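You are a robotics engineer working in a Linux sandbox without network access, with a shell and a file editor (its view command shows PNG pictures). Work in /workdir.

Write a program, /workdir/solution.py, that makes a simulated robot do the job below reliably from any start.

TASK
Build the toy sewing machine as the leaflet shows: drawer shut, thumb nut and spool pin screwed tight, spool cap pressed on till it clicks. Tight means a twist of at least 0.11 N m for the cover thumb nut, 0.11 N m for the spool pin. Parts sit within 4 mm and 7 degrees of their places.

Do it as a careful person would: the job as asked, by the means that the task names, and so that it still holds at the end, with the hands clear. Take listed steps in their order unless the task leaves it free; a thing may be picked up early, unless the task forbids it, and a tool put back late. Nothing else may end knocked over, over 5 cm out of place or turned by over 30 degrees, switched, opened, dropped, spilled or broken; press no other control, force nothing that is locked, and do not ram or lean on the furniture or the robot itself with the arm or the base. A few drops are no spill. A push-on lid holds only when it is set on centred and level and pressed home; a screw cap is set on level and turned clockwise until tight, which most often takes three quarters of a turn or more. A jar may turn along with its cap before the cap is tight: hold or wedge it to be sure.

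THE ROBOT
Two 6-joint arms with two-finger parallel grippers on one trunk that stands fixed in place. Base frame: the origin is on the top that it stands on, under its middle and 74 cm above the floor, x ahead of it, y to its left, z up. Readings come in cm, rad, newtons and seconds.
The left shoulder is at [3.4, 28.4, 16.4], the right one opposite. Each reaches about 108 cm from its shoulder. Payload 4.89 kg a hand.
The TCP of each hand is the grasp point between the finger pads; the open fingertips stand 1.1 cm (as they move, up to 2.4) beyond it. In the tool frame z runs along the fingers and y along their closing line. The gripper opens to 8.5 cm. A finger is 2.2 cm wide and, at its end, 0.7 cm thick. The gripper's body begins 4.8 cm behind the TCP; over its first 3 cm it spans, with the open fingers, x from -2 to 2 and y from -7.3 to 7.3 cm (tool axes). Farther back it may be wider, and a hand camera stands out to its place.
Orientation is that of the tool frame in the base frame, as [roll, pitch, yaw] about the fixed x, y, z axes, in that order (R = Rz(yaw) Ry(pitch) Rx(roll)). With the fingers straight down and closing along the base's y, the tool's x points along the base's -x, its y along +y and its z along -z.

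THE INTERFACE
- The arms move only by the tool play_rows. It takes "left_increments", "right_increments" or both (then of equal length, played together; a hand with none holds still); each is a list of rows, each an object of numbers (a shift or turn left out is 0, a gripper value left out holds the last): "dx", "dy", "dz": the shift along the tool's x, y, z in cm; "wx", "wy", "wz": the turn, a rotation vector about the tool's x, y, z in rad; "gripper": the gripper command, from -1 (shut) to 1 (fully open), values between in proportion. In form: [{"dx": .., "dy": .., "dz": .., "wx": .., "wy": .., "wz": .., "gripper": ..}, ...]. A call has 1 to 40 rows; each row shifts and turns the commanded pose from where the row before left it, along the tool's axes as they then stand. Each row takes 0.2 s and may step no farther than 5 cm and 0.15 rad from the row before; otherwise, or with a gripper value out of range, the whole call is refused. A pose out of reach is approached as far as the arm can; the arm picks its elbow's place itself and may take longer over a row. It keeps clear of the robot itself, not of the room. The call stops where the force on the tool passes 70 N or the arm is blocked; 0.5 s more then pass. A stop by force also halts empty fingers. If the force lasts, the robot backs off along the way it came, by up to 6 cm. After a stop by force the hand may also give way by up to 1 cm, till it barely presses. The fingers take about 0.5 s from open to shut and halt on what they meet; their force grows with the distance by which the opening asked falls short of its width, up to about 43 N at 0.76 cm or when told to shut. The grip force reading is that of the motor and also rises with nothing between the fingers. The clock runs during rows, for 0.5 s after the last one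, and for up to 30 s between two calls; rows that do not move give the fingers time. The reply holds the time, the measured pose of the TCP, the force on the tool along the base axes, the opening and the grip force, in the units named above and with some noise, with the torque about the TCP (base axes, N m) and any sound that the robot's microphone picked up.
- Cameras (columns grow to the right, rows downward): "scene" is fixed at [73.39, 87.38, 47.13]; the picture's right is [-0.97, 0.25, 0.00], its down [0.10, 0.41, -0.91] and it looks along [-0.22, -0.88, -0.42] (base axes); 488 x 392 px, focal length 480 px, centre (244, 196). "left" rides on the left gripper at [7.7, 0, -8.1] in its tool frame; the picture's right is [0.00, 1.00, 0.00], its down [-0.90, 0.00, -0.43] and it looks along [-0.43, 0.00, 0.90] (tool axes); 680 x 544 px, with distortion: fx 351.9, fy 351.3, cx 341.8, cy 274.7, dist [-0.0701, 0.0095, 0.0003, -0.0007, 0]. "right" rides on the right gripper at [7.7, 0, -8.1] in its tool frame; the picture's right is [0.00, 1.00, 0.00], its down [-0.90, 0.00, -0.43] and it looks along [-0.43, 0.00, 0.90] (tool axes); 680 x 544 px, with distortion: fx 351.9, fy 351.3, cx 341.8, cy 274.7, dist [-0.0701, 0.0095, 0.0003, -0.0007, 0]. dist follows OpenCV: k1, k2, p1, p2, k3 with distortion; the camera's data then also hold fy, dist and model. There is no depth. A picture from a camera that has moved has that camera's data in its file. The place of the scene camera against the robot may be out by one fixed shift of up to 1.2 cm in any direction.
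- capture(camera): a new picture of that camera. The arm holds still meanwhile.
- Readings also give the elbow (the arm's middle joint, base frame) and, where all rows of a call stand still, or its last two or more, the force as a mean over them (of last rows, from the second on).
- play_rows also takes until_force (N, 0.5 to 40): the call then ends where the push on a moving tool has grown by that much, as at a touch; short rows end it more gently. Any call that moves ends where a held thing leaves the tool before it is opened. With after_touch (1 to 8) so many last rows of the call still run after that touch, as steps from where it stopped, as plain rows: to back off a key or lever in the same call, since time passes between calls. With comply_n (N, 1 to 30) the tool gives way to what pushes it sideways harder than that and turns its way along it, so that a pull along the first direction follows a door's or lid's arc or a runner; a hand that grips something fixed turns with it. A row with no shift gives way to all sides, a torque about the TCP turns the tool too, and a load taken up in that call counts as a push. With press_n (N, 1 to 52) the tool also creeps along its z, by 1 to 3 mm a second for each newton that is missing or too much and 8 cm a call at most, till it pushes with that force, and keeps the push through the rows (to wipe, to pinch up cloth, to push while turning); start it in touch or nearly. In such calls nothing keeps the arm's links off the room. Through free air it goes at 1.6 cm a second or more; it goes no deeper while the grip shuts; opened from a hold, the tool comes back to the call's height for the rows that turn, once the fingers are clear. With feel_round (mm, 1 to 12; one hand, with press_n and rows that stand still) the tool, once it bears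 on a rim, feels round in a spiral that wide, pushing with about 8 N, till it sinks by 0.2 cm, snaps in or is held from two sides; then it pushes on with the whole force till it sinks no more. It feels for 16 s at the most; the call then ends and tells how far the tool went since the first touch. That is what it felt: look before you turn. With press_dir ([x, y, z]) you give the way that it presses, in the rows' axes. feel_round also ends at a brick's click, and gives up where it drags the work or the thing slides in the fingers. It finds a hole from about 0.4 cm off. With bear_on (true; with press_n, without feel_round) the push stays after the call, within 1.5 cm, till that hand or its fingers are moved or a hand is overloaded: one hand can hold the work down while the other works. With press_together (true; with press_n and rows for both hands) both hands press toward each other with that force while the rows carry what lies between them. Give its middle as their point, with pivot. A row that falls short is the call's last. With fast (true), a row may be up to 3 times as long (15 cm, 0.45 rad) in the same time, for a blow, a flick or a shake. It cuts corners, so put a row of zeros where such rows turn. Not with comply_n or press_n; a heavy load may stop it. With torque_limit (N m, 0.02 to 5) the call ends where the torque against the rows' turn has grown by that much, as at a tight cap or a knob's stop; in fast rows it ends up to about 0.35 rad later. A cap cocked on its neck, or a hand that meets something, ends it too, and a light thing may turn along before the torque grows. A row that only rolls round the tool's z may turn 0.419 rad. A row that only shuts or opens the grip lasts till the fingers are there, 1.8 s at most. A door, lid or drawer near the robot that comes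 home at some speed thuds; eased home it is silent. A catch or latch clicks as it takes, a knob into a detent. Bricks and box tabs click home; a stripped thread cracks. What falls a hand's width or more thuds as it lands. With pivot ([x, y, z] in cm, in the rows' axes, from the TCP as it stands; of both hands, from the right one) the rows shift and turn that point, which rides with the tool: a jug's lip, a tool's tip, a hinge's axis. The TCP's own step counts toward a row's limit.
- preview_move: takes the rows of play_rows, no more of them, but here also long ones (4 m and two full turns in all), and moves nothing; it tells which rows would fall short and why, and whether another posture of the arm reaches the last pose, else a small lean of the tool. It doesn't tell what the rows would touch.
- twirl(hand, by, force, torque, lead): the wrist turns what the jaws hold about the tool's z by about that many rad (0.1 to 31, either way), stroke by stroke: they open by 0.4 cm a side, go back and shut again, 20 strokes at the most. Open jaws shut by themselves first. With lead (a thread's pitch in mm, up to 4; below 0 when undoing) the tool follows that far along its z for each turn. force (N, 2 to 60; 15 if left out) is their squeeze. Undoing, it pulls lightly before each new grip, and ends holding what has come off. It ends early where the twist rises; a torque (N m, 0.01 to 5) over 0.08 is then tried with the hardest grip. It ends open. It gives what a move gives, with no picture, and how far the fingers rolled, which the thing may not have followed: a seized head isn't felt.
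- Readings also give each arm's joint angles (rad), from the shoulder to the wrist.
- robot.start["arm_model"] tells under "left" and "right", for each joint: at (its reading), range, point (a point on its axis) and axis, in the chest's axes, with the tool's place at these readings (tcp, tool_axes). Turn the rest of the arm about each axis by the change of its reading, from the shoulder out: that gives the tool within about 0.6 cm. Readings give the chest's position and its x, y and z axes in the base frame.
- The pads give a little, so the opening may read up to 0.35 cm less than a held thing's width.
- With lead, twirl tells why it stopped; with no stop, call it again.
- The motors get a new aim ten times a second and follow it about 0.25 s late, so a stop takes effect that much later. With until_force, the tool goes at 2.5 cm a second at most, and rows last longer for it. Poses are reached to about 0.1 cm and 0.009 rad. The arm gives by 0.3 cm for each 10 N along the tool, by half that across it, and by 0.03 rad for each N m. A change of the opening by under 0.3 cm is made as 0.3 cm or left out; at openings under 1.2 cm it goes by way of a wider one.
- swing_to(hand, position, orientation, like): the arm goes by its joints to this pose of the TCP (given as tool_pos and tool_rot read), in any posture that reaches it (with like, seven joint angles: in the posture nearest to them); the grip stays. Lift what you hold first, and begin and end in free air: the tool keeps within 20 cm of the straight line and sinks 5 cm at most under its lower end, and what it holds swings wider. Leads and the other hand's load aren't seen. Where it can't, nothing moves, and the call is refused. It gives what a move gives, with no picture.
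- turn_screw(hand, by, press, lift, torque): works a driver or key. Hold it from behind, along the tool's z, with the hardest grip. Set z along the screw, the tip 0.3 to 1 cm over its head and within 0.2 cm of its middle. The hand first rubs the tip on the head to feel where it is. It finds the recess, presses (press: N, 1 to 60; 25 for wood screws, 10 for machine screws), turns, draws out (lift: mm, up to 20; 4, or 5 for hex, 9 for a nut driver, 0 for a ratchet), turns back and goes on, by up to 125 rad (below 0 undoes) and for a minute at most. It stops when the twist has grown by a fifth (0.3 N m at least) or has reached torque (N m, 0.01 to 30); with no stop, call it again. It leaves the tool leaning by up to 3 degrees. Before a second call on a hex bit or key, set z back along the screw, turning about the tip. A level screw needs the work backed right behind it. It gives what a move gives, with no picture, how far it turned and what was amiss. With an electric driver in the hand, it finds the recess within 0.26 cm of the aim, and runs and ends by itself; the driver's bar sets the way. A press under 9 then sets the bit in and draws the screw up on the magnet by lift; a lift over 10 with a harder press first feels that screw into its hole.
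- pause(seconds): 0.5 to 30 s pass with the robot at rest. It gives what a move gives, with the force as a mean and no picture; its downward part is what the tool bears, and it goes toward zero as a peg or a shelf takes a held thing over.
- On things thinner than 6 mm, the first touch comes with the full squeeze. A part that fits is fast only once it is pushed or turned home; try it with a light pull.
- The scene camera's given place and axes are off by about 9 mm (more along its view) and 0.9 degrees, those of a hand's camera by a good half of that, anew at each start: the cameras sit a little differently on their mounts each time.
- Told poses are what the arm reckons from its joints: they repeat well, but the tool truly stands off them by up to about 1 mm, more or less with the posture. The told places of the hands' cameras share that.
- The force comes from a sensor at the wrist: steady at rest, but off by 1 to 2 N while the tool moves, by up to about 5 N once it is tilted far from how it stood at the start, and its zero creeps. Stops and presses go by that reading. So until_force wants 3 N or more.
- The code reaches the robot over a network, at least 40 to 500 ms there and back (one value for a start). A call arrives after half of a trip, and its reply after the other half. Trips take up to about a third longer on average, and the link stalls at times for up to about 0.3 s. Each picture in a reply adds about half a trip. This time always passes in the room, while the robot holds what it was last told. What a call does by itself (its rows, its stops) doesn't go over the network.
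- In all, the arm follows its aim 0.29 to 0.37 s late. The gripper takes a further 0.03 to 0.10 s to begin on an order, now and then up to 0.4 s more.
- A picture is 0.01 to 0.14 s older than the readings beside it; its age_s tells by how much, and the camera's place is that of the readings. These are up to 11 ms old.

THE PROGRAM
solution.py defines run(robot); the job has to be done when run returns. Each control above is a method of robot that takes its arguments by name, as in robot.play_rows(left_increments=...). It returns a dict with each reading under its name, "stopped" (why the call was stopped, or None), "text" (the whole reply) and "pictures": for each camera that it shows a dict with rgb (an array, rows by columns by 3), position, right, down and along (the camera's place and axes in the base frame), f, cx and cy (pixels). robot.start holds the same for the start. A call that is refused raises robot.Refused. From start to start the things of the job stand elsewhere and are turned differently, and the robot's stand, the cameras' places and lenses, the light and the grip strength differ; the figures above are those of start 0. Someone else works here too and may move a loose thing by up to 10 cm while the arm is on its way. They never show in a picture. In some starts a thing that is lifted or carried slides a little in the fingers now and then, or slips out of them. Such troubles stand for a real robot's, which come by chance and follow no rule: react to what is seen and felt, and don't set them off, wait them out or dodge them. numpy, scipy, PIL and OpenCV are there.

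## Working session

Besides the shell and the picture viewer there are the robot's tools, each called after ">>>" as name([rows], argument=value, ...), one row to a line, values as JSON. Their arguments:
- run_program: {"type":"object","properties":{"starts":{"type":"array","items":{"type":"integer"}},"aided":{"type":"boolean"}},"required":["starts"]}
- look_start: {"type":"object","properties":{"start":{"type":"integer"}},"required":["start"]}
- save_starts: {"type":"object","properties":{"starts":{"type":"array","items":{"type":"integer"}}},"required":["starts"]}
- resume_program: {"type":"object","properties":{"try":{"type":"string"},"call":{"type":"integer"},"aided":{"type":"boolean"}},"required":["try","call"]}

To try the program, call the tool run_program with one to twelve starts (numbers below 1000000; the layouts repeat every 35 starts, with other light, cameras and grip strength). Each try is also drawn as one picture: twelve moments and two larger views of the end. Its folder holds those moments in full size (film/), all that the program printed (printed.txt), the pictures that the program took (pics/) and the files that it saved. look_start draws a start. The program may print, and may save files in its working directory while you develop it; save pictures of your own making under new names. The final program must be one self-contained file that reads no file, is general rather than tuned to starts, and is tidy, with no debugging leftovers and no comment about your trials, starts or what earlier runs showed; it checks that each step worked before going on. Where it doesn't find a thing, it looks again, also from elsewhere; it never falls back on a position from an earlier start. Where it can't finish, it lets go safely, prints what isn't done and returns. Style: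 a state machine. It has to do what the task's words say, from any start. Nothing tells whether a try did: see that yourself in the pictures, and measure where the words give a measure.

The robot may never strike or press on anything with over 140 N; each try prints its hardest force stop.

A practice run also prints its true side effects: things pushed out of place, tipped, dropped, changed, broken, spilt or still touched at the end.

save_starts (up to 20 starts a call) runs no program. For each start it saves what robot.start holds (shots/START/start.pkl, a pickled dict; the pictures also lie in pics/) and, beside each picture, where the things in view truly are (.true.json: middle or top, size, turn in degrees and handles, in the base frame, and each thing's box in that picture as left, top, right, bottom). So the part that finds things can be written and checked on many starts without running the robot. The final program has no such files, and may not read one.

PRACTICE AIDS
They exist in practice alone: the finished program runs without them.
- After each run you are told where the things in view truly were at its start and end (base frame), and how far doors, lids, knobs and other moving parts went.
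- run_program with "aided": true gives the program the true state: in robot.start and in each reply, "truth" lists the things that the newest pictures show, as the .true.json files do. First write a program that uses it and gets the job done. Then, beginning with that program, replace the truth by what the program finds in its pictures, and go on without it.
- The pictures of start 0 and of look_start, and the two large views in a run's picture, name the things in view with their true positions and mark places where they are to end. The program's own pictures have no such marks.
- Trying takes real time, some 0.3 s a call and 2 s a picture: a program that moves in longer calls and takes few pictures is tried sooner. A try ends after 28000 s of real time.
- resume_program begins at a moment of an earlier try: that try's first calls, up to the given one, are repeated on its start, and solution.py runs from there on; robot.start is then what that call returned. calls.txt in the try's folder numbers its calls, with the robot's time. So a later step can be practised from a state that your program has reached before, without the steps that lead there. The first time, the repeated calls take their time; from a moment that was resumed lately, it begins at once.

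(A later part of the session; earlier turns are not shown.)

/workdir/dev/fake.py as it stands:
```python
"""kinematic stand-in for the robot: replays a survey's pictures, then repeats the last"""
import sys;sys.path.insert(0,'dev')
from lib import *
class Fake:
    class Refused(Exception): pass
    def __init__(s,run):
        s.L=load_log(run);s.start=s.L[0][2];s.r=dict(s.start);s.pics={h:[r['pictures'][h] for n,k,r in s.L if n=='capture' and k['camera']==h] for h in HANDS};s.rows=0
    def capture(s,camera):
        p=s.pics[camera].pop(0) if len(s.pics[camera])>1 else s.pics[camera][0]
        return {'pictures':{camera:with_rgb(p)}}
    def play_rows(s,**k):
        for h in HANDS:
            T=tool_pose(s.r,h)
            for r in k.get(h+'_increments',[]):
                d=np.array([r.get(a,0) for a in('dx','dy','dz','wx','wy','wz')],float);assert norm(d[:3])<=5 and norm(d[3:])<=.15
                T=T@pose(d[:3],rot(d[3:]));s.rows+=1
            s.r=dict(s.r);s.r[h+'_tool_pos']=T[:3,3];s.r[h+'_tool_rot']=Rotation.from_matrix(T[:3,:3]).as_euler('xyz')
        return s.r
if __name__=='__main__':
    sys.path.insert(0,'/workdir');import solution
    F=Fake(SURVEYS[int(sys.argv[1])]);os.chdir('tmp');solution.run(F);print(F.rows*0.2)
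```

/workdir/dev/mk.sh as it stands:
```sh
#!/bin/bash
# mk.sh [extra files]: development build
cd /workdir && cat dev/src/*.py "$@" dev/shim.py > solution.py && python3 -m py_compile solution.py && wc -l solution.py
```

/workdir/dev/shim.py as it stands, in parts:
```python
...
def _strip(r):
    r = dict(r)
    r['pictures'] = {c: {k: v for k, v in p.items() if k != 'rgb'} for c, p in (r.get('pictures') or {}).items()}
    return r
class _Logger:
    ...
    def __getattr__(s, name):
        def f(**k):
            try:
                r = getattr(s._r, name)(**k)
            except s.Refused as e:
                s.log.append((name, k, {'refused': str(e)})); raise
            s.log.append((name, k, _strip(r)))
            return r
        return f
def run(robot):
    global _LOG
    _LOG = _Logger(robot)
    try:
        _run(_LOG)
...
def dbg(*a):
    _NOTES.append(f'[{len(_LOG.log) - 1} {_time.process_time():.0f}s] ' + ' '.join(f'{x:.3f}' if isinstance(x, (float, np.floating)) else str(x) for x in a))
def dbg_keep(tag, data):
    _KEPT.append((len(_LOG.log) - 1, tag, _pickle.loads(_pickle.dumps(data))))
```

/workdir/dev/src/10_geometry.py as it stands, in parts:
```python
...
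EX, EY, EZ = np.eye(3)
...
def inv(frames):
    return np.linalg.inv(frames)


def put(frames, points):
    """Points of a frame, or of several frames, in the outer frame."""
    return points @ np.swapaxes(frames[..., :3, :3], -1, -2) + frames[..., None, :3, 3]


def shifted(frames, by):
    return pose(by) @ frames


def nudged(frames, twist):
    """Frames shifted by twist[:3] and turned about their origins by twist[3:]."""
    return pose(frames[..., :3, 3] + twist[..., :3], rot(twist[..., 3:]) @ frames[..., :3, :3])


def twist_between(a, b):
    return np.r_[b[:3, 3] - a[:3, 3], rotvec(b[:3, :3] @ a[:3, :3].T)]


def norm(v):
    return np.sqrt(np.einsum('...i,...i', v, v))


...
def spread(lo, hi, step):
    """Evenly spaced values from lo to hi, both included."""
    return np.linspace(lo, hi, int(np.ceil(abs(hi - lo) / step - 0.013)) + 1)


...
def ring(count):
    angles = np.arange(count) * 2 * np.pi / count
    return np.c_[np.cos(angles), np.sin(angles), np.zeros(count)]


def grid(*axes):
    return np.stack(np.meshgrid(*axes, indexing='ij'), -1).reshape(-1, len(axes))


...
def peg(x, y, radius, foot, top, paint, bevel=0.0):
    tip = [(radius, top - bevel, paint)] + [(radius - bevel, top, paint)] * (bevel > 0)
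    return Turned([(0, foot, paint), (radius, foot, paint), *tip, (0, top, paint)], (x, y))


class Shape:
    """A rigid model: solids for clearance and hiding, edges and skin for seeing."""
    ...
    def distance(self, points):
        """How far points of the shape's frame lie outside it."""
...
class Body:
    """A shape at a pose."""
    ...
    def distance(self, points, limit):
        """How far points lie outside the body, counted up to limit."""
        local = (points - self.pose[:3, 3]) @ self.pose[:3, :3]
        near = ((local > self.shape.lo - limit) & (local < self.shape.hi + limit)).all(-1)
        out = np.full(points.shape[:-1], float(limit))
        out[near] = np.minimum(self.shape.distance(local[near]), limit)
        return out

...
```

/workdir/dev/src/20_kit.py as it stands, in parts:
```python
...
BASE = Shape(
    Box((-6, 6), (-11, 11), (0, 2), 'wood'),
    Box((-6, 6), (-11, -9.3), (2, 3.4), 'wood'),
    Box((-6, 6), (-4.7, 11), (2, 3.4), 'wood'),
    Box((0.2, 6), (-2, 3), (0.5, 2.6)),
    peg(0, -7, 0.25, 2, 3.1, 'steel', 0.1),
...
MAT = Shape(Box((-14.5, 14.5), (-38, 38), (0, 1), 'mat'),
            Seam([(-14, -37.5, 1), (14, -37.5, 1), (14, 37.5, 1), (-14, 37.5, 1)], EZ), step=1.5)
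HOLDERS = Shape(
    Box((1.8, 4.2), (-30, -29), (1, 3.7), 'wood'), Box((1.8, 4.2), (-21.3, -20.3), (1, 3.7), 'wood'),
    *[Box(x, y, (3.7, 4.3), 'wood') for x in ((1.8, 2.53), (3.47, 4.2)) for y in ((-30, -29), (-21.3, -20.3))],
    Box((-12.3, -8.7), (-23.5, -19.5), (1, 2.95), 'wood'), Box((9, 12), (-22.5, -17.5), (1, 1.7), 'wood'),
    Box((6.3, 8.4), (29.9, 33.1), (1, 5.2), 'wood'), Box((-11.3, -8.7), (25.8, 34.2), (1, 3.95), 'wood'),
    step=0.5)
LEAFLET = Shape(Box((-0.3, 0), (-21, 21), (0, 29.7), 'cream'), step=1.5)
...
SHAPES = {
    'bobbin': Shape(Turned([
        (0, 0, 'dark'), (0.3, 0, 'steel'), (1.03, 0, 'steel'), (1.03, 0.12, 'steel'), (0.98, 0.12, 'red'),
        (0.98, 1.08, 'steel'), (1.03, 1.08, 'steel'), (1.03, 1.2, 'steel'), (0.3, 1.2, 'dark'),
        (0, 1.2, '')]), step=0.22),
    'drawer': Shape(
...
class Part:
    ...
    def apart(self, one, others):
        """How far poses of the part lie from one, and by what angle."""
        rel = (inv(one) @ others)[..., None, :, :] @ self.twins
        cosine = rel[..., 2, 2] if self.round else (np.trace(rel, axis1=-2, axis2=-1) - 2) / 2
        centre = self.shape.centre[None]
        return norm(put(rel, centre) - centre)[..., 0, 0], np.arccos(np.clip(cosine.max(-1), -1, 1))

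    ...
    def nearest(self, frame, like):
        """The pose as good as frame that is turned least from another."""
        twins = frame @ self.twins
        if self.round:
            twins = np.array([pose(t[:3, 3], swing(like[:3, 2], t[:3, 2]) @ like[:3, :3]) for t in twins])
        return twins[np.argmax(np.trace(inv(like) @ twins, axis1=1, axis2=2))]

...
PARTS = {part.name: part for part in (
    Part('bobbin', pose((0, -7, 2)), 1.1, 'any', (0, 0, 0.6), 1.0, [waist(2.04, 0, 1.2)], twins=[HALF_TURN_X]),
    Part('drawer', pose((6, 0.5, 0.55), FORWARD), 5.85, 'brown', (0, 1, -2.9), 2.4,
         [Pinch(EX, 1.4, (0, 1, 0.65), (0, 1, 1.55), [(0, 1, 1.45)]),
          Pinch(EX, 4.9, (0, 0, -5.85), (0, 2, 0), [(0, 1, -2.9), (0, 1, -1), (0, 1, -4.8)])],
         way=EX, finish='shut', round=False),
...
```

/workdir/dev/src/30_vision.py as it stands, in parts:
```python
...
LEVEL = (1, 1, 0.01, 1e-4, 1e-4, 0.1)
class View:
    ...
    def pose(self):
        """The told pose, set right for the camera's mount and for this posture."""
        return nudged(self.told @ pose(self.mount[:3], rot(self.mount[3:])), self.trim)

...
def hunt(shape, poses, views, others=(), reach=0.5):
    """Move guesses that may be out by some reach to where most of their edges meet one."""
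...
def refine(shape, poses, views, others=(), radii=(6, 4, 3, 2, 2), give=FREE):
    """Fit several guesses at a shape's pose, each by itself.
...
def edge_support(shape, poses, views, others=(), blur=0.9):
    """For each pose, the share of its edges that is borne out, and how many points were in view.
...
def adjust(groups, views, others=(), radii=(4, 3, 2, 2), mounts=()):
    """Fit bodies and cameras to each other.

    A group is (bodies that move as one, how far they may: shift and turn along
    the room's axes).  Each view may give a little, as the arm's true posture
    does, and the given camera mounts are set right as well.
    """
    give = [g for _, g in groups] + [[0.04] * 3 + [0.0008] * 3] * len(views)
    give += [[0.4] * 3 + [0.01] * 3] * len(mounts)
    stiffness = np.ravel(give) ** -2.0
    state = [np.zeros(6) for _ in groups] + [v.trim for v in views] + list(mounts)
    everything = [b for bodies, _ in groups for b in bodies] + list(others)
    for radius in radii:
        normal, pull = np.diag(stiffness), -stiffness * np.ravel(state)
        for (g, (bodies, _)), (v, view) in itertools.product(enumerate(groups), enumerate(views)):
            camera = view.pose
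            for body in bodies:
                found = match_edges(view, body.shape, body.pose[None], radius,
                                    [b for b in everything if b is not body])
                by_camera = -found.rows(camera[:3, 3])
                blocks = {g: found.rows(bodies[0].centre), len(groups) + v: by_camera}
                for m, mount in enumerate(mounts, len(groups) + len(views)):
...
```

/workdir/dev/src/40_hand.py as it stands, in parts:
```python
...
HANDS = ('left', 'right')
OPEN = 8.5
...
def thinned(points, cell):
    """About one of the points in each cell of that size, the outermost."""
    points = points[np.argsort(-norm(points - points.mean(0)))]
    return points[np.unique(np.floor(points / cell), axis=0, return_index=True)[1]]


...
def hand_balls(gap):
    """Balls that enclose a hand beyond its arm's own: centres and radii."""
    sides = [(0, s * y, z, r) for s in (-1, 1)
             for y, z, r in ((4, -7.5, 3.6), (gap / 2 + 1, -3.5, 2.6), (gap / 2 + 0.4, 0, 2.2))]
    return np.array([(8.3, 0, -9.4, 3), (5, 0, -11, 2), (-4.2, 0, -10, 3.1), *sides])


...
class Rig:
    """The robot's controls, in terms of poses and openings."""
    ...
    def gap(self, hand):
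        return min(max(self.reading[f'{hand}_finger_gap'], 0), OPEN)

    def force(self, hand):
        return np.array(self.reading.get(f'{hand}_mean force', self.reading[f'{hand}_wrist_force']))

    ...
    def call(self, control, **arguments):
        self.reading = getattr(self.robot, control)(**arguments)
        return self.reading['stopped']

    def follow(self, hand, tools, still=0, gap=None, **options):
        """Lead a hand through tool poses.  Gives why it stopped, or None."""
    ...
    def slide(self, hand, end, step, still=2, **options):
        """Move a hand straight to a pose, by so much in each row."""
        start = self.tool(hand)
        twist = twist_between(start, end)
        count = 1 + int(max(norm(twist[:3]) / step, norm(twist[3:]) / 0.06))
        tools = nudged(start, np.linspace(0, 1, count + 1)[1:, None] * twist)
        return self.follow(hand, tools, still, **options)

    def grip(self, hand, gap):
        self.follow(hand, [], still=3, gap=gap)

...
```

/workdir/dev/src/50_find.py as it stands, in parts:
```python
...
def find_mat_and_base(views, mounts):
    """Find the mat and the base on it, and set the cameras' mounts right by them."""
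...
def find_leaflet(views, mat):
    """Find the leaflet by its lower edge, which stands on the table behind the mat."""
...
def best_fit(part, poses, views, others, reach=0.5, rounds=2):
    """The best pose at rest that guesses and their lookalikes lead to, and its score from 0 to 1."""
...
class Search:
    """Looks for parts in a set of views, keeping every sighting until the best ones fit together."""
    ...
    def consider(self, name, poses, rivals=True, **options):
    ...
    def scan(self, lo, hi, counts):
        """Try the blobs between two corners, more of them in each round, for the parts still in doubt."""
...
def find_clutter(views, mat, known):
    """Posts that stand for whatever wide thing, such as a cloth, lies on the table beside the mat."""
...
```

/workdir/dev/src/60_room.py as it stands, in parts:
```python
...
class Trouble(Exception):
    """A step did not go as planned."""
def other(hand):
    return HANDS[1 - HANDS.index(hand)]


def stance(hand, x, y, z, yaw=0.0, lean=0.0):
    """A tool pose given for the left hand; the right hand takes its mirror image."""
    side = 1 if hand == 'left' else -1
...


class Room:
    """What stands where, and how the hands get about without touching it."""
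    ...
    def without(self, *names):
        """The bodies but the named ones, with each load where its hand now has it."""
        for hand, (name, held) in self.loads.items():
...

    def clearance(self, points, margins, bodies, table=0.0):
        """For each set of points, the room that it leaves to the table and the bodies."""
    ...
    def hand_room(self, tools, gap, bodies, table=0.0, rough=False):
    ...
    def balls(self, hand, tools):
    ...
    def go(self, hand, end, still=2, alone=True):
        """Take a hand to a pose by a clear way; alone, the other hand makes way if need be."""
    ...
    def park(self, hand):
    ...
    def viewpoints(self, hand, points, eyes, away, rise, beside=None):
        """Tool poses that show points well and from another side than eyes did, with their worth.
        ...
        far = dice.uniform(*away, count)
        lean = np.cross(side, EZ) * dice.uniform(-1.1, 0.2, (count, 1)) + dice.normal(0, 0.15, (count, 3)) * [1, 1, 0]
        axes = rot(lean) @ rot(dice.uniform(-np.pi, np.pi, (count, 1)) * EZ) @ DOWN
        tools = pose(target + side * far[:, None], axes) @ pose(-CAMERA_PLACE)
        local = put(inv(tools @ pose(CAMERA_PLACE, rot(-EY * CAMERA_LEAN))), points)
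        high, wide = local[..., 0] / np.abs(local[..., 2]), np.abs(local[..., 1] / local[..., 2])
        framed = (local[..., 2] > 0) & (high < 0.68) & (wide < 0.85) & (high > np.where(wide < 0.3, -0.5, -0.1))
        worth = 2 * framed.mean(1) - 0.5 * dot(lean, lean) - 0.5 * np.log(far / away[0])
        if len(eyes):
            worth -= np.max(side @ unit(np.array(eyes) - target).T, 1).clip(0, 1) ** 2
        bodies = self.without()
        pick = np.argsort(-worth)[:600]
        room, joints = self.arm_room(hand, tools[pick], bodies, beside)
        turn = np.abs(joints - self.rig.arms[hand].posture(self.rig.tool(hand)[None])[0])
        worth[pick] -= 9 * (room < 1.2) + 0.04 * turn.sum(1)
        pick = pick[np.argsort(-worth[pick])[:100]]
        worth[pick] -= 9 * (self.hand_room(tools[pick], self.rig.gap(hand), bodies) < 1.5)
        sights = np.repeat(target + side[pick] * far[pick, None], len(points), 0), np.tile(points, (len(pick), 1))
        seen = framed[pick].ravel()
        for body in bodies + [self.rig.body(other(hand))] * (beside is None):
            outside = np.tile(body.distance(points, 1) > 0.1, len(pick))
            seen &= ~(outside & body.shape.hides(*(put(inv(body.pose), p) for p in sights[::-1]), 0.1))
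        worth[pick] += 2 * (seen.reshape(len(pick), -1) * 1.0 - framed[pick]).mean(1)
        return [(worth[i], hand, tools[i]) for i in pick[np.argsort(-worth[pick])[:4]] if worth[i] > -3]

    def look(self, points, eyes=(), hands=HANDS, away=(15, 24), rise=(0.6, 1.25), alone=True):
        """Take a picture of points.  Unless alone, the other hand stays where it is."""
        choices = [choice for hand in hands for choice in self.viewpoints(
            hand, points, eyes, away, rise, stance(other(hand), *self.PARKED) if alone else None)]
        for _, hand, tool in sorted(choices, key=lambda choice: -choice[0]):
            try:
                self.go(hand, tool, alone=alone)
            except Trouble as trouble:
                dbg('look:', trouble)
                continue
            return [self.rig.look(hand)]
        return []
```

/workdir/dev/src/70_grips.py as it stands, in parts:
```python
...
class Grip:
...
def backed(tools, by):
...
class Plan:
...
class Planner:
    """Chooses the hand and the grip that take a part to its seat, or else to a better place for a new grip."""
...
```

```bash
cd /workdir && python3 - <<'E'
p='dev/src/30_vision.py';s=open(p).read()
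s=s.replace('''    A group is (bodies that move as one, how far they may: shift and turn along
    the room's axes).''','''    A group is (bodies that move as one, how far they may: shift and turn along
    the first one's axes).''')
s=s.replace('''    stiffness = np.ravel(give) ** -2.0
''','''    stiffness = np.diag(np.ravel(give) ** -2.0)
    for g, (bodies, _) in enumerate(groups):
        axes, own = np.kron(np.eye(2), bodies[0].pose[:3, :3]), slice(6 * g, 6 * g + 6)
        stiffness[own, own] = axes @ stiffness[own, own] @ axes.T
''').replace("normal, pull = np.diag(stiffness), -stiffness * np.ravel(state)","normal, pull = stiffness.copy(), -stiffness @ np.ravel(state)")
open(p,'w').write(s)
p='dev/src/60_room.py';s=open(p).read()
s=s.replace('''        if len(eyes):
''','''        balls = hand_balls(self.rig.gap(hand))
        worth -= 0.15 * np.maximum(5 - (put(tools, balls[:, :3])[..., 2] - balls[:, 3]).min(1), 0)
        if len(eyes):
''')
a=s.index("    def look(self, points")
s=s[:a]+'''    def look(self, points, views=(), hands=HANDS, away=(14, 22), rise=(0.55, 1.2), alone=True):
        """Picture points from another side than the views did.  Unless alone, the other hand stays."""
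        eyes = [view.pose[:3, 3] for view in views]
        for spans in ((away, rise), ((away[1], 1.6 * away[1]), (rise[0], 1.5))):
            choices = [choice for hand in hands for choice in self.viewpoints(
                hand, points, eyes, *spans, stance(other(hand), *self.PARKED) if alone else None)]
            for worth, hand, tool in sorted(choices, key=lambda choice: -choice[0]):
                try:
                    self.go(hand, tool, alone=alone)
                except Trouble as trouble:
                    dbg('look:', trouble)
                    continue
                return [self.rig.look(hand)]
        return []


'''
s=s.replace("worth[pick] -= 9 * (room < 1.2) + 0.04 * turn.sum(1)","worth[pick] -= 9 * (room < 1.2) + 0.04 * turn.sum(1) + 0.006 * norm(self.rig.tool(hand)[:3, 3] - target)")
s=s.replace("pick = np.argsort(-worth)[:600]","pick = np.argsort(-worth)[:1500]").replace("pick = pick[np.argsort(-worth[pick])[:100]]\n","pick = pick[np.argsort(-worth[pick])[:400]]\n        worth[pick] -= 9 * (self.hand_room(tools[pick], self.rig.gap(hand), bodies, rough=True) < 1.8)\n        pick = pick[np.argsort(-worth[pick])[:100]]\n")
open(p,'w').write(s)
p='dev/shim.py';s=open(p).read()
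s=s.replace("""            s.log.append((name, k, _strip(r)))
""","""            s.log.append((name, k, _strip(r)))
            odd = [l for l in r.get('text', '').split('\\n') if l.strip() and not l.startswith(('time', 'left_', 'right_', 'chest', 'truth')) and 'joints allow' not in l]
            if name != 'capture' and (odd or r.get('stopped')):
                h = k.get('hand') or ('left' if 'left_increments' in k else 'right')
                dbg('  >>', name, {a: b for a, b in k.items() if 'incre' not in a}, ' / '.join(odd)[:500] or r.get('stopped'), 'F', r[h + '_wrist_force'], 'gap', r[h + '_finger_gap'])
""")
open(p,'w').write(s)
E
cat > dev/src/80_job.py <<'E'
# -------------------------------------------------------------------- the job

class Job:
    """The state machine.  Each state is a method that returns the next one."""

    SURVEY = [(52, 31, 30, -1.57), (46, 6, 30, -0.5), (42, 31, 30, 0.3), (50, 31, 30, 1.57),
              (62, 29, 30, 2.6), (60, 7, 30, 2.55), (47, 26, 33, 2.9, -0.3)]
    MOST_TRIES = 10

    def __init__(self, robot):
        self.rig = Rig(robot)
        self.room = Room(self.rig)
        self.bodies = self.room.bodies
        self.seated = []
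        self.part = self.plan = None
        self.views, self.failed, self.tries = [], [], 0

    def run(self, state=None):
        state = state or self.survey
        while state:
            dbg_state(self, state)
            try:
                state = state()
            except (Trouble, self.rig.robot.Refused) as trouble:
                print(f'{self.part.name if self.part else "survey"}: {trouble}')
                dbg('TROUBLE', trouble)
                self.tries += 1
                state = self.recover if self.tries < self.MOST_TRIES else self.finish

    # ---- helpers

    @property
    def body(self):
        return self.bodies[self.part.name]

    @property
    def machine(self):
        return [self.bodies[name] for name in ('base', *self.seated)]

    @property
    def way(self):
        return self.bodies['base'].pose[:3, :3] @ self.part.way

    @property
    def others(self):
        return self.room.without(self.part.name)

    def seat(self):
        """Where the part belongs, as its host now stands."""
        frame = self.bodies[self.part.host].pose
        if self.part.host in PARTS:
            frame = frame @ inv(PARTS[self.part.host].seat)
        return self.part.nearest(frame @ self.part.seat, self.body.pose)

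    def offset(self):
        """How far the part stands out from its seat, how far aside, and how far it is turned."""
        self.room.without()
        seat = self.seat()
        miss = self.body.centre - Body(self.part.shape, seat).centre
        return miss @ self.way, norm(np.cross(miss, self.way)), self.part.apart(seat, self.body.pose)[1]

    def tool_for(self, frame, above=0.0):
        """The tool's pose that puts the held part at a pose, or so far short of it."""
        return shifted(frame, above * self.way) @ inv(self.room.loads[self.plan.hand][1])

    def holds(self):
        return abs(self.rig.gap(self.plan.hand) - self.plan.grip.width + 0.1) < 0.4

    def overview(self):
        views = []
        for hand in HANDS:
            self.rig.grip(hand, OPEN)
            self.room.park(hand)
        for hand in HANDS:
            for place in self.SURVEY:
                try:
                    self.room.go(hand, stance(hand, *place), still=0)
                except Trouble:
                    continue
                views.append(self.rig.look(hand))
            self.room.park(hand)
        return views

    def study(self, body, count, views=()):
        """Close views of a body from several sides."""
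        views, near = list(views), 11 + body.shape.reach / 2
        for _ in range(count):
            views += self.room.look(thinned(body.skin, body.shape.reach / 3), views, away=(near, near + 8))
        return views

    def track_machine(self, views):
        """Follow the base, which is loose, with all that is on it."""
        base, others = self.bodies['base'], self.room.without('base')
        poses, support, _ = refine(BASE, base.pose[None], views, others, give=LEVEL)
        if support[0] < 0.45:
            tries = nudged(base.pose, grid([0, -1, 1], [0, -1, 1], [0], [0], [0], [0, -0.1, 0.1]))
            poses, support, _ = refine(BASE, tries, views, others, (24, 16, 10, 6, 4, 3, 2), LEVEL)
        dbg('machine', support.max(), twist_between(base.pose, poses[np.argmax(support)])[[0, 1, 5]])
        if support.max() > 0.3:
            move = poses[np.argmax(support)] @ inv(base.pose)
            for body in self.machine:
                body.pose = move @ body.pose

    # ---- states: finding

    def survey(self):
        """Find the mat, the base and the parts, and set the cameras right."""
        views, mounts = self.overview(), list(self.rig.mounts.values())
        mat, base = find_mat_and_base(views, mounts)
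        if edge_support(BASE, base.pose[None], views)[0][0] < 0.3:
            raise Trouble('the base is not to be seen')
        self.bodies.update(mat=mat, base=base, holders=Body(HOLDERS, mat.pose), leaflet=find_leaflet(views, mat)[0])
        clutter = find_clutter(views, mat, [self.bodies['leaflet']])
        if clutter:
            self.bodies['clutter'] = clutter
        search = Search(views, list(PARTS), self.bodies)
        for part in PARTS.values():
            if part.home is not None:
                search.consider(part.name, (mat.pose @ part.home)[None], rivals=False, reach=0.3)
        self.bodies.update(search.scan(*mat.pose[:3, 3] + [[-33, -53, 0.3], [25, 53, 13]], (2, 4, 8)))
        dbg('missing', set(PARTS) - set(self.bodies))
        for hand in HANDS:
            close = []
            for _ in range(4):
                close += self.room.look(thinned(base.skin, 2.5), close, [hand], (16, 24))
            views += close
        adjust([([mat, self.bodies['holders']], LEVEL), ([base], LEVEL)], views,
               self.room.without('mat', 'holders', 'base'), (5, 4, 3, 2, 2), mounts)
        dbg('mounts', *mounts, base.pose[:3, 3])
        return self.next_part

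    def next_part(self):
        self.part = next((part for name, part in PARTS.items() if name not in self.seated), None)
        self.plan, self.failed, self.tries = None, [], 0
        return self.locate if self.part else self.finish

    def locate(self):
        """Look closely at the part where it was last seen."""
        if self.part.name not in self.bodies:
            return self.search
        self.views = self.study(self.body, 3)
        if not self.views:
            raise Trouble('no view of it')
        frame, score = best_fit(self.part, self.body.pose[None], self.views, self.others, reach=0.35)
        dbg('located', score, self.part.apart(frame, self.body.pose), frame[:3, 3], 'tilt', np.degrees(np.arccos(min(1, frame[2, 2]))))
        if score < 0.2:
            return self.search
        self.body.pose = frame
        return self.choose_grip

    def search(self):
        """The part has moved: look round its last place, then all over the table."""
        self.tries += 1
        if self.tries >= self.MOST_TRIES:
            return self.finish
        found, names = {}, [self.part.name]
        if self.part.name in self.bodies:
            place, views = self.body.centre * [1, 1, 0], []
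            for _ in range(4):
                views += self.room.look(place + 10 * ring(8) + 2 * EZ, views, away=(28, 36), rise=(0.95, 1.3))
            found = Search(views, names, self.bodies).scan(place + [-15, -15, 0.3], place + [15, 15, 20], (3, 6))
        if not found:
            corners = self.bodies['mat'].pose[:3, 3] + [[-33, -60, 0.3], [25, 60, 13]]
            found = Search(self.overview(), names, self.bodies).scan(*corners, (4, 8, 16))
        self.bodies.pop(self.part.name, None)
        self.bodies.update(found)
        return self.locate

    # ---- states: moving a part

    def choose_grip(self):
        self.plan = plan = Planner(self.room, self.part, self.seated, self.failed).plan(self.seat())
        if not self.plan:
            raise Trouble('no way to grip it')
        dbg('plan', plan.hand, plan.final, plan.cost, plan.grip.cost, plan.grip.width, plan.opening, *[(f @ plan.grip.tool)[:3, [0, 2]].T.ravel() for f in (plan.start, plan.end)])
        return self.pick

    def pick(self):
        rig, plan, hand = self.rig, self.plan, self.plan.hand
        self.failed.append(plan)
        rig.grip(hand, plan.opening)
        self.room.go(hand, backed(plan.start @ plan.grip.tool, STANDOFF))
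        view = rig.look(hand)
        support, seen = edge_support(self.part.shape, plan.start[None], [view], self.others, blur=2.5)
        dbg('before pick', support, seen, rig.gap(hand))
        if support[0] < 0.2 and seen[0] > 25:
            raise Trouble('it has moved')
        rig.slide(hand, backed(plan.start @ plan.grip.tool, 0.5), 0.3, still=0, until_force=8)
        if rig.reading['stopped'] or rig.slide(hand, plan.start @ plan.grip.tool, 0.2, until_force=8):
            raise Trouble('the fingers met something')
        before = inv(rig.tool(hand)) @ plan.start
        rig.grip(hand, 0)
        dbg('gripped', rig.gap(hand), rig.force(hand), rig.reading[f'{hand}_grasp_force'], twist_between(inv(plan.grip.tool), before))
        if not self.holds():
            raise Trouble('it is not between the fingers')
        meant = inv(plan.grip.tool)
        self.room.loads[hand] = self.part.name, nudged(meant, twist_between(meant, before) * [1, 0, 1, 0, 1, 0])
        return self.lift

    def lift(self):
        """Raise the part, or draw it out if it is stuck in or on something."""
        hand, others, skin = self.plan.hand, self.others, self.body.skin[::2]
        sunk = np.min([body.distance(skin, 1) for body in others], 0) < -0.25
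        out = self.body.pose[:3, 2] if sunk.mean() > 0.03 and self.part.depth > 1 and self.part.shape.lo[2] == -self.part.depth else EZ
        lengths = spread(2.5, 15, 0.5)
        room = self.room.clearance(skin + lengths[:, None, None] * out, 0, others)
        end = shifted(self.rig.tool(hand), out * lengths[np.argmax(room > min(0.9, room.max() - 0.01))])
        if self.rig.slide(hand, end, 0.6, still=0) or not self.holds():
            raise Trouble('it slipped as it was lifted')
        return self.carry

    def carry(self):
        plan = self.plan
        if plan.final:
            self.room.go(plan.hand, self.tool_for(plan.end, self.part.depth + HOVER))
        else:
            self.room.go(plan.hand, self.tool_for(shifted(plan.end, HOVER * EZ)))
        if not self.holds():
            raise Trouble('it slipped on the way')
        return self.align

    def align(self):
        """See from two sides how the part sits in the fingers and where its seat is."""
        plan, part, hand = self.plan, self.part, self.plan.hand
        others, views = self.others, [self.rig.look(hand)]
        points = thinned(self.body.skin, 1.0)
        near = np.min([body.distance(points, 9) for body in (self.machine if plan.final else others)], 0)
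        for _ in range(2 if plan.final else 1):
            views += self.room.look(points[near < near.min() + 3], views, [other(hand)], (13, 26), (0.15, 0.9), False)
        views[0] = self.rig.look(hand)
        self.room.without()
        if plan.final:
            self.track_machine(views)
        expected = self.body.pose
        guesses = np.array([expected, *[hunt(part.shape, expected[None], views, others, r)[0] for r in (0.2, 0.5)]])
        poses, support, _ = refine(part.shape, guesses, views, others, (5, 4, 3, 2))
        dbg('held', support, [v.pose[:3, 3] - self.body.centre for v in views])
        if support.max() < 0.2 or not self.holds():
            raise Trouble('it is not to be seen in the fingers')
        self.body.pose = part.nearest(poses[np.argmax(support + [0.03, 0, 0])], expected)
        groups = [([self.body], (0.2, 0.2, 0.2, 0.1, 0.1, 0.1))]
        if plan.final:
            host = self.bodies[part.host]
            groups.append(([b for b in self.machine if b is not host or part.host == 'base'], LEVEL))
            if part.host != 'base':
                groups.append(([host], (0.1, 0.1, 0.1, 0.03, 0.03, 0.03)))
        moved = [body for bodies, _ in groups for body in bodies]
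        sd = adjust(groups, views, [body for body in others if body not in moved], (5, 4, 3, 2, 2))
        tool = inv(self.rig.tool(hand))
        dbg('aligned: in tool', twist_between(tool @ expected, tool @ self.body.pose), 'sd', sd[0], 'trims', *[v.trim[:3] for v in views])
        self.room.loads[hand] = part.name, inv(self.rig.tool(hand)) @ self.body.pose
        return self.insert if plan.final else self.set_down

    def set_down(self):
        hand = self.plan.hand
        self.rig.slide(hand, self.tool_for(shifted(self.plan.end, 0.4 * EZ)), 0.3)
        self.rig.slide(hand, self.tool_for(self.plan.end), 0.1, until_force=5)
        self.let_go()
        return self.locate

    def advance(self, above, step, force=6):
        """Lead the part along the way to its seat until it is so far short of it, or meets something."""
        self.room.without()
        stopped = self.rig.slide(self.plan.hand, self.tool_for(self.seat(), above), step, until_force=force)
        dbg('advance', above, np.array(self.offset()), self.rig.force(self.plan.hand))
        if not self.holds():
            raise Trouble('it slipped at its seat')
        return not stopped or self.offset()[0] < above + 0.2

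    def insert(self):
        part, hand = self.part, self.plan.hand
        self.advance(part.depth + 0.7, 0.3)
        self.advance(part.depth + 0.3, 0.15)
        for above, step in ((max(part.depth - 0.6, 0), 0.1), (1.1, 0.35), (0, 0.12)):
            if self.offset()[0] > above + 0.1 and not self.advance(above, step):
                press = -self.way @ self.rig.tool(hand)[:3, :3]
                self.rig.follow(hand, [], still=3, press_n=8, feel_round=3, press_dir=list(map(float, press)))
                dbg('felt', np.array(self.offset()), self.rig.force(hand))
                if part.finish in ('screw', 'click'):
                    break
        return {'screw': self.screw, 'click': self.press}.get(part.finish, self.release)

    def screw(self):
        hand = self.plan.hand
        self.room.park(other(hand))
        for _ in range(4):
            self.rig.call('twirl', hand=hand, by=25, force=25, torque=0.16, lead=2)
            dbg('twirled', np.array(self.offset()), self.rig.force(hand))
            if self.rig.reading['stopped']:
                break
        return self.release

    def press(self):
        hand = self.plan.hand
        self.rig.follow(hand, [], still=15, press_n=30)
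        dbg('pressed', np.array(self.offset()), self.rig.force(hand))
        return self.release

    def let_go(self):
        hand = self.plan.hand
        self.room.without()
        self.room.loads.pop(hand, None)
        self.rig.grip(hand, self.plan.grip.width + LET_GO)
        self.rig.slide(hand, backed(self.rig.tool(hand), STANDOFF), 0.8)

    def release(self):
        self.let_go()
        return self.check

    def check(self):
        views = [self.rig.look(self.plan.hand)]
        views += self.room.look(thinned(self.body.skin, 1.0), views, [self.plan.hand], rise=(0.4, 1.0))
        self.track_machine(views)
        poses = np.array([self.body.pose, self.seat()])
        poses = np.vstack([poses, hunt(self.part.shape, poses, views, self.others, 0.3)])
        poses, support, _ = refine(self.part.shape, poses, views, self.others)
        self.body.pose = poses[np.argmax(support)]
        out, aside, turned = self.offset()
        dbg('check', support, out, aside, turned)
        if support.max() < 0.2 or np.hypot(out, aside) > 0.33 or turned > 0.11:
            raise Trouble('it is not in its seat')
        self.seated.append(self.part.name)
        return self.next_part

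    # ---- states: trouble and the end

    def recover(self):
        if not self.part:
            return self.survey
        if self.room.loads and self.holds():
            return self.lift
        if self.plan:
            self.let_go()
        self.plan = None
        return self.locate

    def finish(self):
        for hand in HANDS:
            try:
                self.room.park(hand)
            except Trouble:
                pass
        missing = [name for name in PARTS if name not in self.seated]
        print('Not done: ' + ', '.join(missing) if missing else 'The sewing machine is built.')


def run(robot):
    Job(robot).run()
E
cat >> dev/shim.py <<'E'

def dbg_state(job, state):
    dbg('==', job.part.name if job.part else '', state.__name__)
    pl = job.plan
    dbg_keep('state', dict(state=state.__name__, part=job.part.name if job.part else None, poses={n: b.pose for n, b in job.bodies.items()},
        clutter=[p.at for p in job.bodies['clutter'].shape.pieces] if 'clutter' in job.bodies else None, loads=job.room.loads, mounts=job.rig.mounts, greys=job.rig.greys, seated=job.seated,
        plan=pl and {**vars(pl), 'grip': vars(pl.grip)}))
    if job.tries >= globals().get('_MAXTRIES', 99) or (job.part and job.part.name == globals().get('_STOP')): raise RuntimeError('dev stop')
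def _restore(job, K):
    shapes = dict(SHAPES, mat=MAT, base=BASE, holders=HOLDERS, leaflet=LEAFLET)
    if K['clutter']: shapes['clutter'] = Shape(*[peg(x, y, 3, 0, 8, 'yellow') for x, y in K['clutter']], step=3)
    job.bodies.update({n: Body(shapes[n], p) for n, p in K['poses'].items()})
    job.room.loads.update(K['loads']); job.seated[:] = K['seated']; job.part = PARTS.get(K['part'])
    for h in HANDS: job.rig.mounts[h][:] = K['mounts'][h]; job.rig.greys[h][:] = K['greys'][h]
    if K['plan']: job.plan = Plan(**{**K['plan'], 'grip': Grip(**K['plan']['grip'])})
E
sleep 240; cat tmp/plan_all.txt
```

```text
{'bobbin': 390, 'drawer': 2988, 'plate': 3424, 'pincushion': 410, 'thimble': 410, 'pillar': 5090, 'knob': 364, 'arm': 3062, 'shaft': 1587, 'cover': 4228, 'nut': 402, 'pin': 418, 'needle bar': 402, 'presser bar': 402, 'spool': 836, 'cap': 390} 5.77739691734314
0: | bobbin l c4.9 g1.4 w2.04+2.0 42/0 3s | thimble r REST c2.9 g1.8 w1.88+0.8 15/0 1s | thimble r REST c4.0 g1.6 w1.88+2.0 30/40 0s | NONE knob | nut l REST c4.4 g1.5 w2.44+2.0 45/25 1s [16s]
1: | NONE drawer | NONE arm [14s]
2: [8s]
3: | pillar r REST c1.6 g0.6 w4.2+2.0 15/15 1s [10s]
4: | knob r c4.8 g1.6 w2.8+2.0 30/0 1s | NONE spool [9s]
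5: | drawer l REST c2.4 g0.7 w4.9+2.0 39/30 2s | plate l c5.5 g2.5 w7.6+0.9 30/30 1s | thimble l REST c2.6 g1.0 w1.88+1.4 15/40 1s | NONE arm | shaft r c4.5 g1.3 w1.4+2.0 45/15 2s | nut l REST c3.9 g1.5 w2.44+2.0 11/25 2s | pin l REST c4.6 g3.3 w2.46+0.8 21/15 1s [15s]
6: | NONE thimble | knob l c5.7 g1.6 w2.8+2.0 31/0 2s | nut l REST c5.1 g1.5 w2.44+2.0 45/25 1s | nut l REST c3.0 g1.5 w2.44+2.0 30/10 0s [12s]
7: | drawer r c4.1 g2.1 w1.4+2.0 14/15 0s [11s]
8: | pincushion l REST c5.0 g1.4 w3.25+2.0 60/40 1s | NONE knob | spool l c4.8 g0.6 w3.0+2.0 14/75 1s [11s]
9: | drawer r REST c0.9 g0.6 w4.9+2.0 11/0 2s | drawer r REST c0.7 g0.6 w4.9+2.0 0/0 2s | drawer r REST c0.7 g0.6 w4.9+2.0 0/0 2s | knob r c5.2 g1.6 w2.8+2.0 30/0 2s [17s]
10: | NONE thimble | pin l REST c7.3 g1.8 w2.46+2.0 30/60 0s [12s]
11: | drawer r REST c0.8 g0.6 w4.9+2.0 0/0 2s | drawer r REST c0.7 g0.6 w4.9+2.0 0/0 2s | drawer r REST c0.7 g0.6 w4.9+2.0 0/0 2s | pin l REST c5.7 g1.9 w2.46+2.0 32/60 0s [14s]
12: | bobbin l REST c2.8 g2.1 w2.04+0.8 15/0 1s | bobbin l REST c3.6 g1.6 w2.04+2.0 45/25 1s | NONE drawer | thimble l REST c3.2 g1.1 w1.88+2.0 9/55 1s | nut l REST c2.0 g1.5 w2.44+0.8 15/15 2s [14s]
13: | drawer r REST c0.7 g0.6 w4.9+2.0 0/0 1s | drawer r REST c0.7 g0.6 w4.9+2.0 0/0 2s | drawer r REST c0.7 g0.6 w4.9+2.0 0/0 1s | knob l c5.3 g1.6 w2.8+2.0 30/0 3s | NONE nut [19s]
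14: | pin l REST c5.5 g1.9 w2.46+0.8 33/60 0s [10s]
15: | drawer r c4.1 g2.1 w1.4+2.0 15/15 1s | knob r c4.4 g1.6 w2.8+2.0 17/0 1s | NONE nut | pin r REST c4.1 g1.8 w2.46+2.0 30/60 0s [11s]
16: | NONE bobbin | pincushion l c7.2 g1.4 w3.25+0.8 60/60 1s | pillar l REST c2.6 g0.5 w4.2+2.0 30/30 0s | pillar l REST c0.7 g0.4 w4.2+2.0 15/15 1s | pillar l REST c0.7 g0.4 w4.2+2.0 15/15 1s | knob l REST c5.0 g1.5 w2.8+2.0 31/15 1s [12s]
17: | drawer r REST c0.7 g0.6 w4.9+2.0 1/0 1s | drawer r REST c0.7 g0.6 w4.9+2.0 0/0 2s | drawer r REST c0.7 g0.6 w4.9+2.0 0/0 2s [14s]
18: | drawer r REST c0.9 g0.6 w4.9+2.0 0/0 1s | drawer l REST c0.7 g0.6 w4.9+2.0 0/0 2s | drawer l REST c0.7 g0.6 w4.9+2.0 0/0 2s | thimble l REST c1.6 g1.0 w1.88+0.8 4/0 0s | thimble l REST c1.0 g0.8 w1.88+2.0 0/0 1s | thimble l REST c1.0 g0.8 w1.88+2.0 0/0 1s | NONE nut [17s]
19: | bobbin l c4.6 g1.5 w2.04+2.0 30/30 1s | NONE pincushion | NONE thimble | knob l REST c4.6 g1.5 w2.8+2.0 32/15 1s | NONE nut [11s]
20: | knob l REST c3.8 g1.4 w2.8+2.0 31/15 2s | NONE nut | pin l REST c4.6 g1.3 w2.46+0.8 46/45 1s [12s]
21: | drawer r REST c0.7 g0.6 w4.9+2.0 1/0 2s | drawer r REST c0.7 g0.6 w4.9+2.0 0/0 2s | drawer r REST c0.7 g0.6 w4.9+2.0 0/0 2s | pincushion l REST c2.9 g1.2 w3.25+2.0 23/15 1s | pincushion l REST c3.1 g1.0 w3.25+2.0 15/55 0s | knob l c4.7 g1.6 w2.8+2.0 16/0 2s | nut l REST c2.7 g1.4 w2.44+0.8 15/15 1s | NONE pin | NONE spool [16s]
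22: | NONE cover [10s]
23: [8s]
```

```bash
cd /workdir && echo "_MAXTRIES = 2" > tmp/opt.py && dev/mk.sh tmp/opt.py && timeout 500 python3 dev/fake.py 2; tail -8 tmp/notes.txt
```

```text
2083 solution.py
bobbin: it is not between the fingers
bobbin: it is not between the fingers
Traceback (most recent call last):
  File "/workdir/solution.py", line 2055, in run
    _run(_LOG)
    ~~~~^^^^^^
  File "/workdir/solution.py", line 2024, in run
    Job(robot).run()
    ~~~~~~~~~~~~~~^^
  File "/workdir/solution.py", line 1697, in run
    dbg_state(self, state)
    ~~~~~~~~~^^^^^^^^^^^^^
  File "/workdir/solution.py", line 2076, in dbg_state
    if job.tries >= globals().get('_MAXTRIES', 99) or (job.part and job.part.name == globals().get('_STOP')): raise RuntimeError('dev stop')
                                                                                                              ^^^^^^^^^^^^^^^^^^^^^^^^^^^^^^
RuntimeError: dev stop

calls 79 cpu 48
94.80000000000001
[71 47s] located 0.272 (array(0.116), np.float64(0.1725082705233213)) [35.497 15.792  1.12 ] tilt 16.436
[71 47s] == bobbin choose_grip
[71 48s] plan left True 3.139 1.538 2.040 4.040 [ 0.52   0.854 -0.012  0.115 -0.083 -0.99 ] [ 0.248  0.934 -0.259 -0.066 -0.25  -0.966]
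[71 48s] == bobbin pick
[75 48s] before pick [0.305] [101.] 8.500
[78 48s] gripped 8.500 [ 0.  -0.4  0. ] 0.100 [-0.  0. -0. -0.  0. -0.]
[78 48s] TROUBLE it is not between the fingers
[78 48s] == bobbin recover
```

>>> run_program(starts=[2,23], aided=true)

```text
start 2: the program ran to its end; ended at 423 s after 143 calls; force stops 0; side effects: none; picture: runs/012_start2/film.png
truly, at the start (base frame, cm): toy drawer middle [62.0, -32.2, 2.0], turned 10.0 degrees; toy bobbin middle [35.6, 15.7, 1.6], turned -27.0 degrees; toy needle plate middle [59.5, -15.0, 2.2], turned 90.0 degrees; toy thimble middle [61.0, 19.1, 2.1], turned -113.0 degrees; toy pincushion middle [54.3, 21.0, 2.5], turned -64.0 degrees; toy pillar middle [35.3, 22.6, 4.9], turned 67.0 degrees; tension knob middle [57.4, 36.5, 4.0], turned 90.0 degrees; toy arm middle [38.5, -20.6, 4.6], turned 90.0 degrees; handwheel shaft middle [52.0, -19.9, 4.1], turned 90.0 degrees; top cover middle [45.5, -23.0, 1.7], turned 90.0 degrees; needle bar middle [39.0, 32.4, 6.0], turned 90.0 degrees; presser bar middle [39.0, 37.6, 6.7], turned 90.0 degrees; toy spool middle [31.3, 32.4, 1.5], turned -89.0 degrees; cover thumb nut middle [43.2, 30.7, 1.7], turned 148.0 degrees; spool pin middle [44.9, 38.8, 2.2], turned 104.0 degrees; spool cap middle [59.4, 12.3, 1.7], turned -159.0 degrees
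truly, at the end (base frame, cm): toy drawer middle [47.7, 5.5, 2.6], turned 89.0 degrees; toy bobbin middle [42.9, -1.9, 3.6], turned -34.0 degrees; toy needle plate middle [59.5, -15.0, 2.2], turned 90.0 degrees; toy thimble middle [61.0, 19.1, 2.1], turned -113.0 degrees; toy pincushion middle [54.3, 21.0, 2.5], turned -64.0 degrees; toy pillar middle [35.3, 22.6, 4.9], turned 67.0 degrees; tension knob middle [57.4, 36.5, 4.0], turned 90.0 degrees; toy arm middle [38.5, -20.6, 4.6], turned 90.0 degrees; handwheel shaft middle [52.0, -19.9, 4.1], turned 90.0 degrees; top cover middle [45.5, -23.0, 1.7], turned 90.0 degrees; needle bar middle [39.0, 32.4, 6.0], turned 90.0 degrees; presser bar middle [39.0, 37.6, 6.7], turned 90.0 degrees; toy spool middle [31.3, 32.4, 1.5], turned -89.0 degrees; cover thumb nut middle [43.2, 30.7, 1.7], turned 148.0 degrees; spool pin middle [44.9, 38.8, 2.2], turned 104.0 degrees; spool cap middle [59.4, 12.3, 1.7], turned -159.0 degrees
drawer: it is not in its seat
drawer: it is not in its seat
Traceback (most recent call last):
  File "solution.py", line 2055, in run
    _run(_LOG)
    ~~~~^^^^^^
  File "solution.py", line 2024, in run
    Job(robot).run()
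    ~~~~~~~~~~~~~~^^
  File "solution.py", line 1697, in run
    dbg_state(self, state)
    ~~~~~~~~~^^^^^^^^^^^^^
  File "solution.py", line 2076, in dbg_state
    if job.tries >= globals().get('_MAXTRIES', 99) or (job.part and job.part.name == globals().get('_STOP')): raise RuntimeError('dev stop')
                                                                                                              ^^^^^^^^^^^^^^^^^^^^^^^^^^^^^^
RuntimeError: dev stop

calls 144 cpu 65

start 23: the program ran to its end; ended at 418 s after 162 calls; force stops 0; side effects: none; picture: runs/012_start23/film.png
truly, at the start (base frame, cm): toy drawer middle [64.1, -42.0, 1.9], turned 154.0 degrees; toy bobbin middle [38.2, 10.4, 1.6], turned -45.0 degrees; toy needle plate middle [59.5, -25.0, 2.2], turned 90.0 degrees; toy thimble middle [63.4, 10.2, 2.1], turned -36.0 degrees; toy pincushion middle [62.8, -8.7, 2.5], turned -48.0 degrees; toy pillar middle [39.2, 16.6, 4.9], turned 56.0 degrees; tension knob middle [57.4, 26.5, 4.0], turned 90.0 degrees; toy arm middle [38.5, -30.6, 4.6], turned 90.0 degrees; handwheel shaft middle [52.0, -29.9, 4.1], turned 90.0 degrees; top cover middle [45.5, -33.0, 1.7], turned 90.0 degrees; needle bar middle [39.0, 22.4, 6.0], turned 90.0 degrees; presser bar middle [39.0, 27.6, 6.7], turned 90.0 degrees; toy spool middle [31.7, -5.4, 1.5], turned -89.0 degrees; cover thumb nut middle [52.4, 28.1, 1.7], turned 145.0 degrees; spool pin middle [64.2, 20.2, 2.2], turned 110.0 degrees; spool cap middle [56.6, 1.7, 1.7], turned 158.0 degrees
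truly, at the end (base frame, cm): toy drawer middle [47.3, -4.5, 2.6], turned 90.0 degrees; toy bobbin middle [43.5, -12.0, 3.6], turned -38.0 degrees; toy needle plate middle [59.5, -25.0, 2.2], turned 90.0 degrees; toy thimble middle [63.4, 10.2, 2.1], turned -36.0 degrees; toy pincushion middle [62.8, -8.7, 2.5], turned -48.0 degrees; toy pillar middle [39.2, 16.6, 4.9], turned 56.0 degrees; tension knob middle [57.5, 26.5, 4.0], turned 90.0 degrees; toy arm middle [38.5, -30.6, 4.6], turned 90.0 degrees; handwheel shaft middle [52.0, -29.9, 4.1], turned 90.0 degrees; top cover middle [45.5, -33.0, 1.7], turned 90.0 degrees; needle bar middle [39.0, 22.4, 6.0], turned 90.0 degrees; presser bar middle [39.0, 27.6, 6.7], turned 90.0 degrees; toy spool middle [31.7, -5.4, 1.5], turned -89.0 degrees; cover thumb nut middle [52.4, 28.1, 1.7], turned 145.0 degrees; spool pin middle [64.2, 20.2, 2.2], turned 110.0 degrees; spool cap middle [56.6, 1.7, 1.7], turned 158.0 degrees
drawer: it is not in its seat
Traceback (most recent call last):
  File "solution.py", line 2055, in run
    _run(_LOG)
    ~~~~^^^^^^
  File "solution.py", line 2024, in run
    Job(robot).run()
    ~~~~~~~~~~~~~~^^
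  File "solution.py", line 1697, in run
    dbg_state(self, state)
    ~~~~~~~~~^^^^^^^^^^^^^
  File "solution.py", line 2076, in dbg_state
    if job.tries >= globals().get('_MAXTRIES', 99) or (job.part and job.part.name == globals().get('_STOP')): raise RuntimeError('dev stop')
                                                                                                              ^^^^^^^^^^^^^^^^^^^^^^^^^^^^^^
RuntimeError: dev stop

calls 163 cpu 131
```

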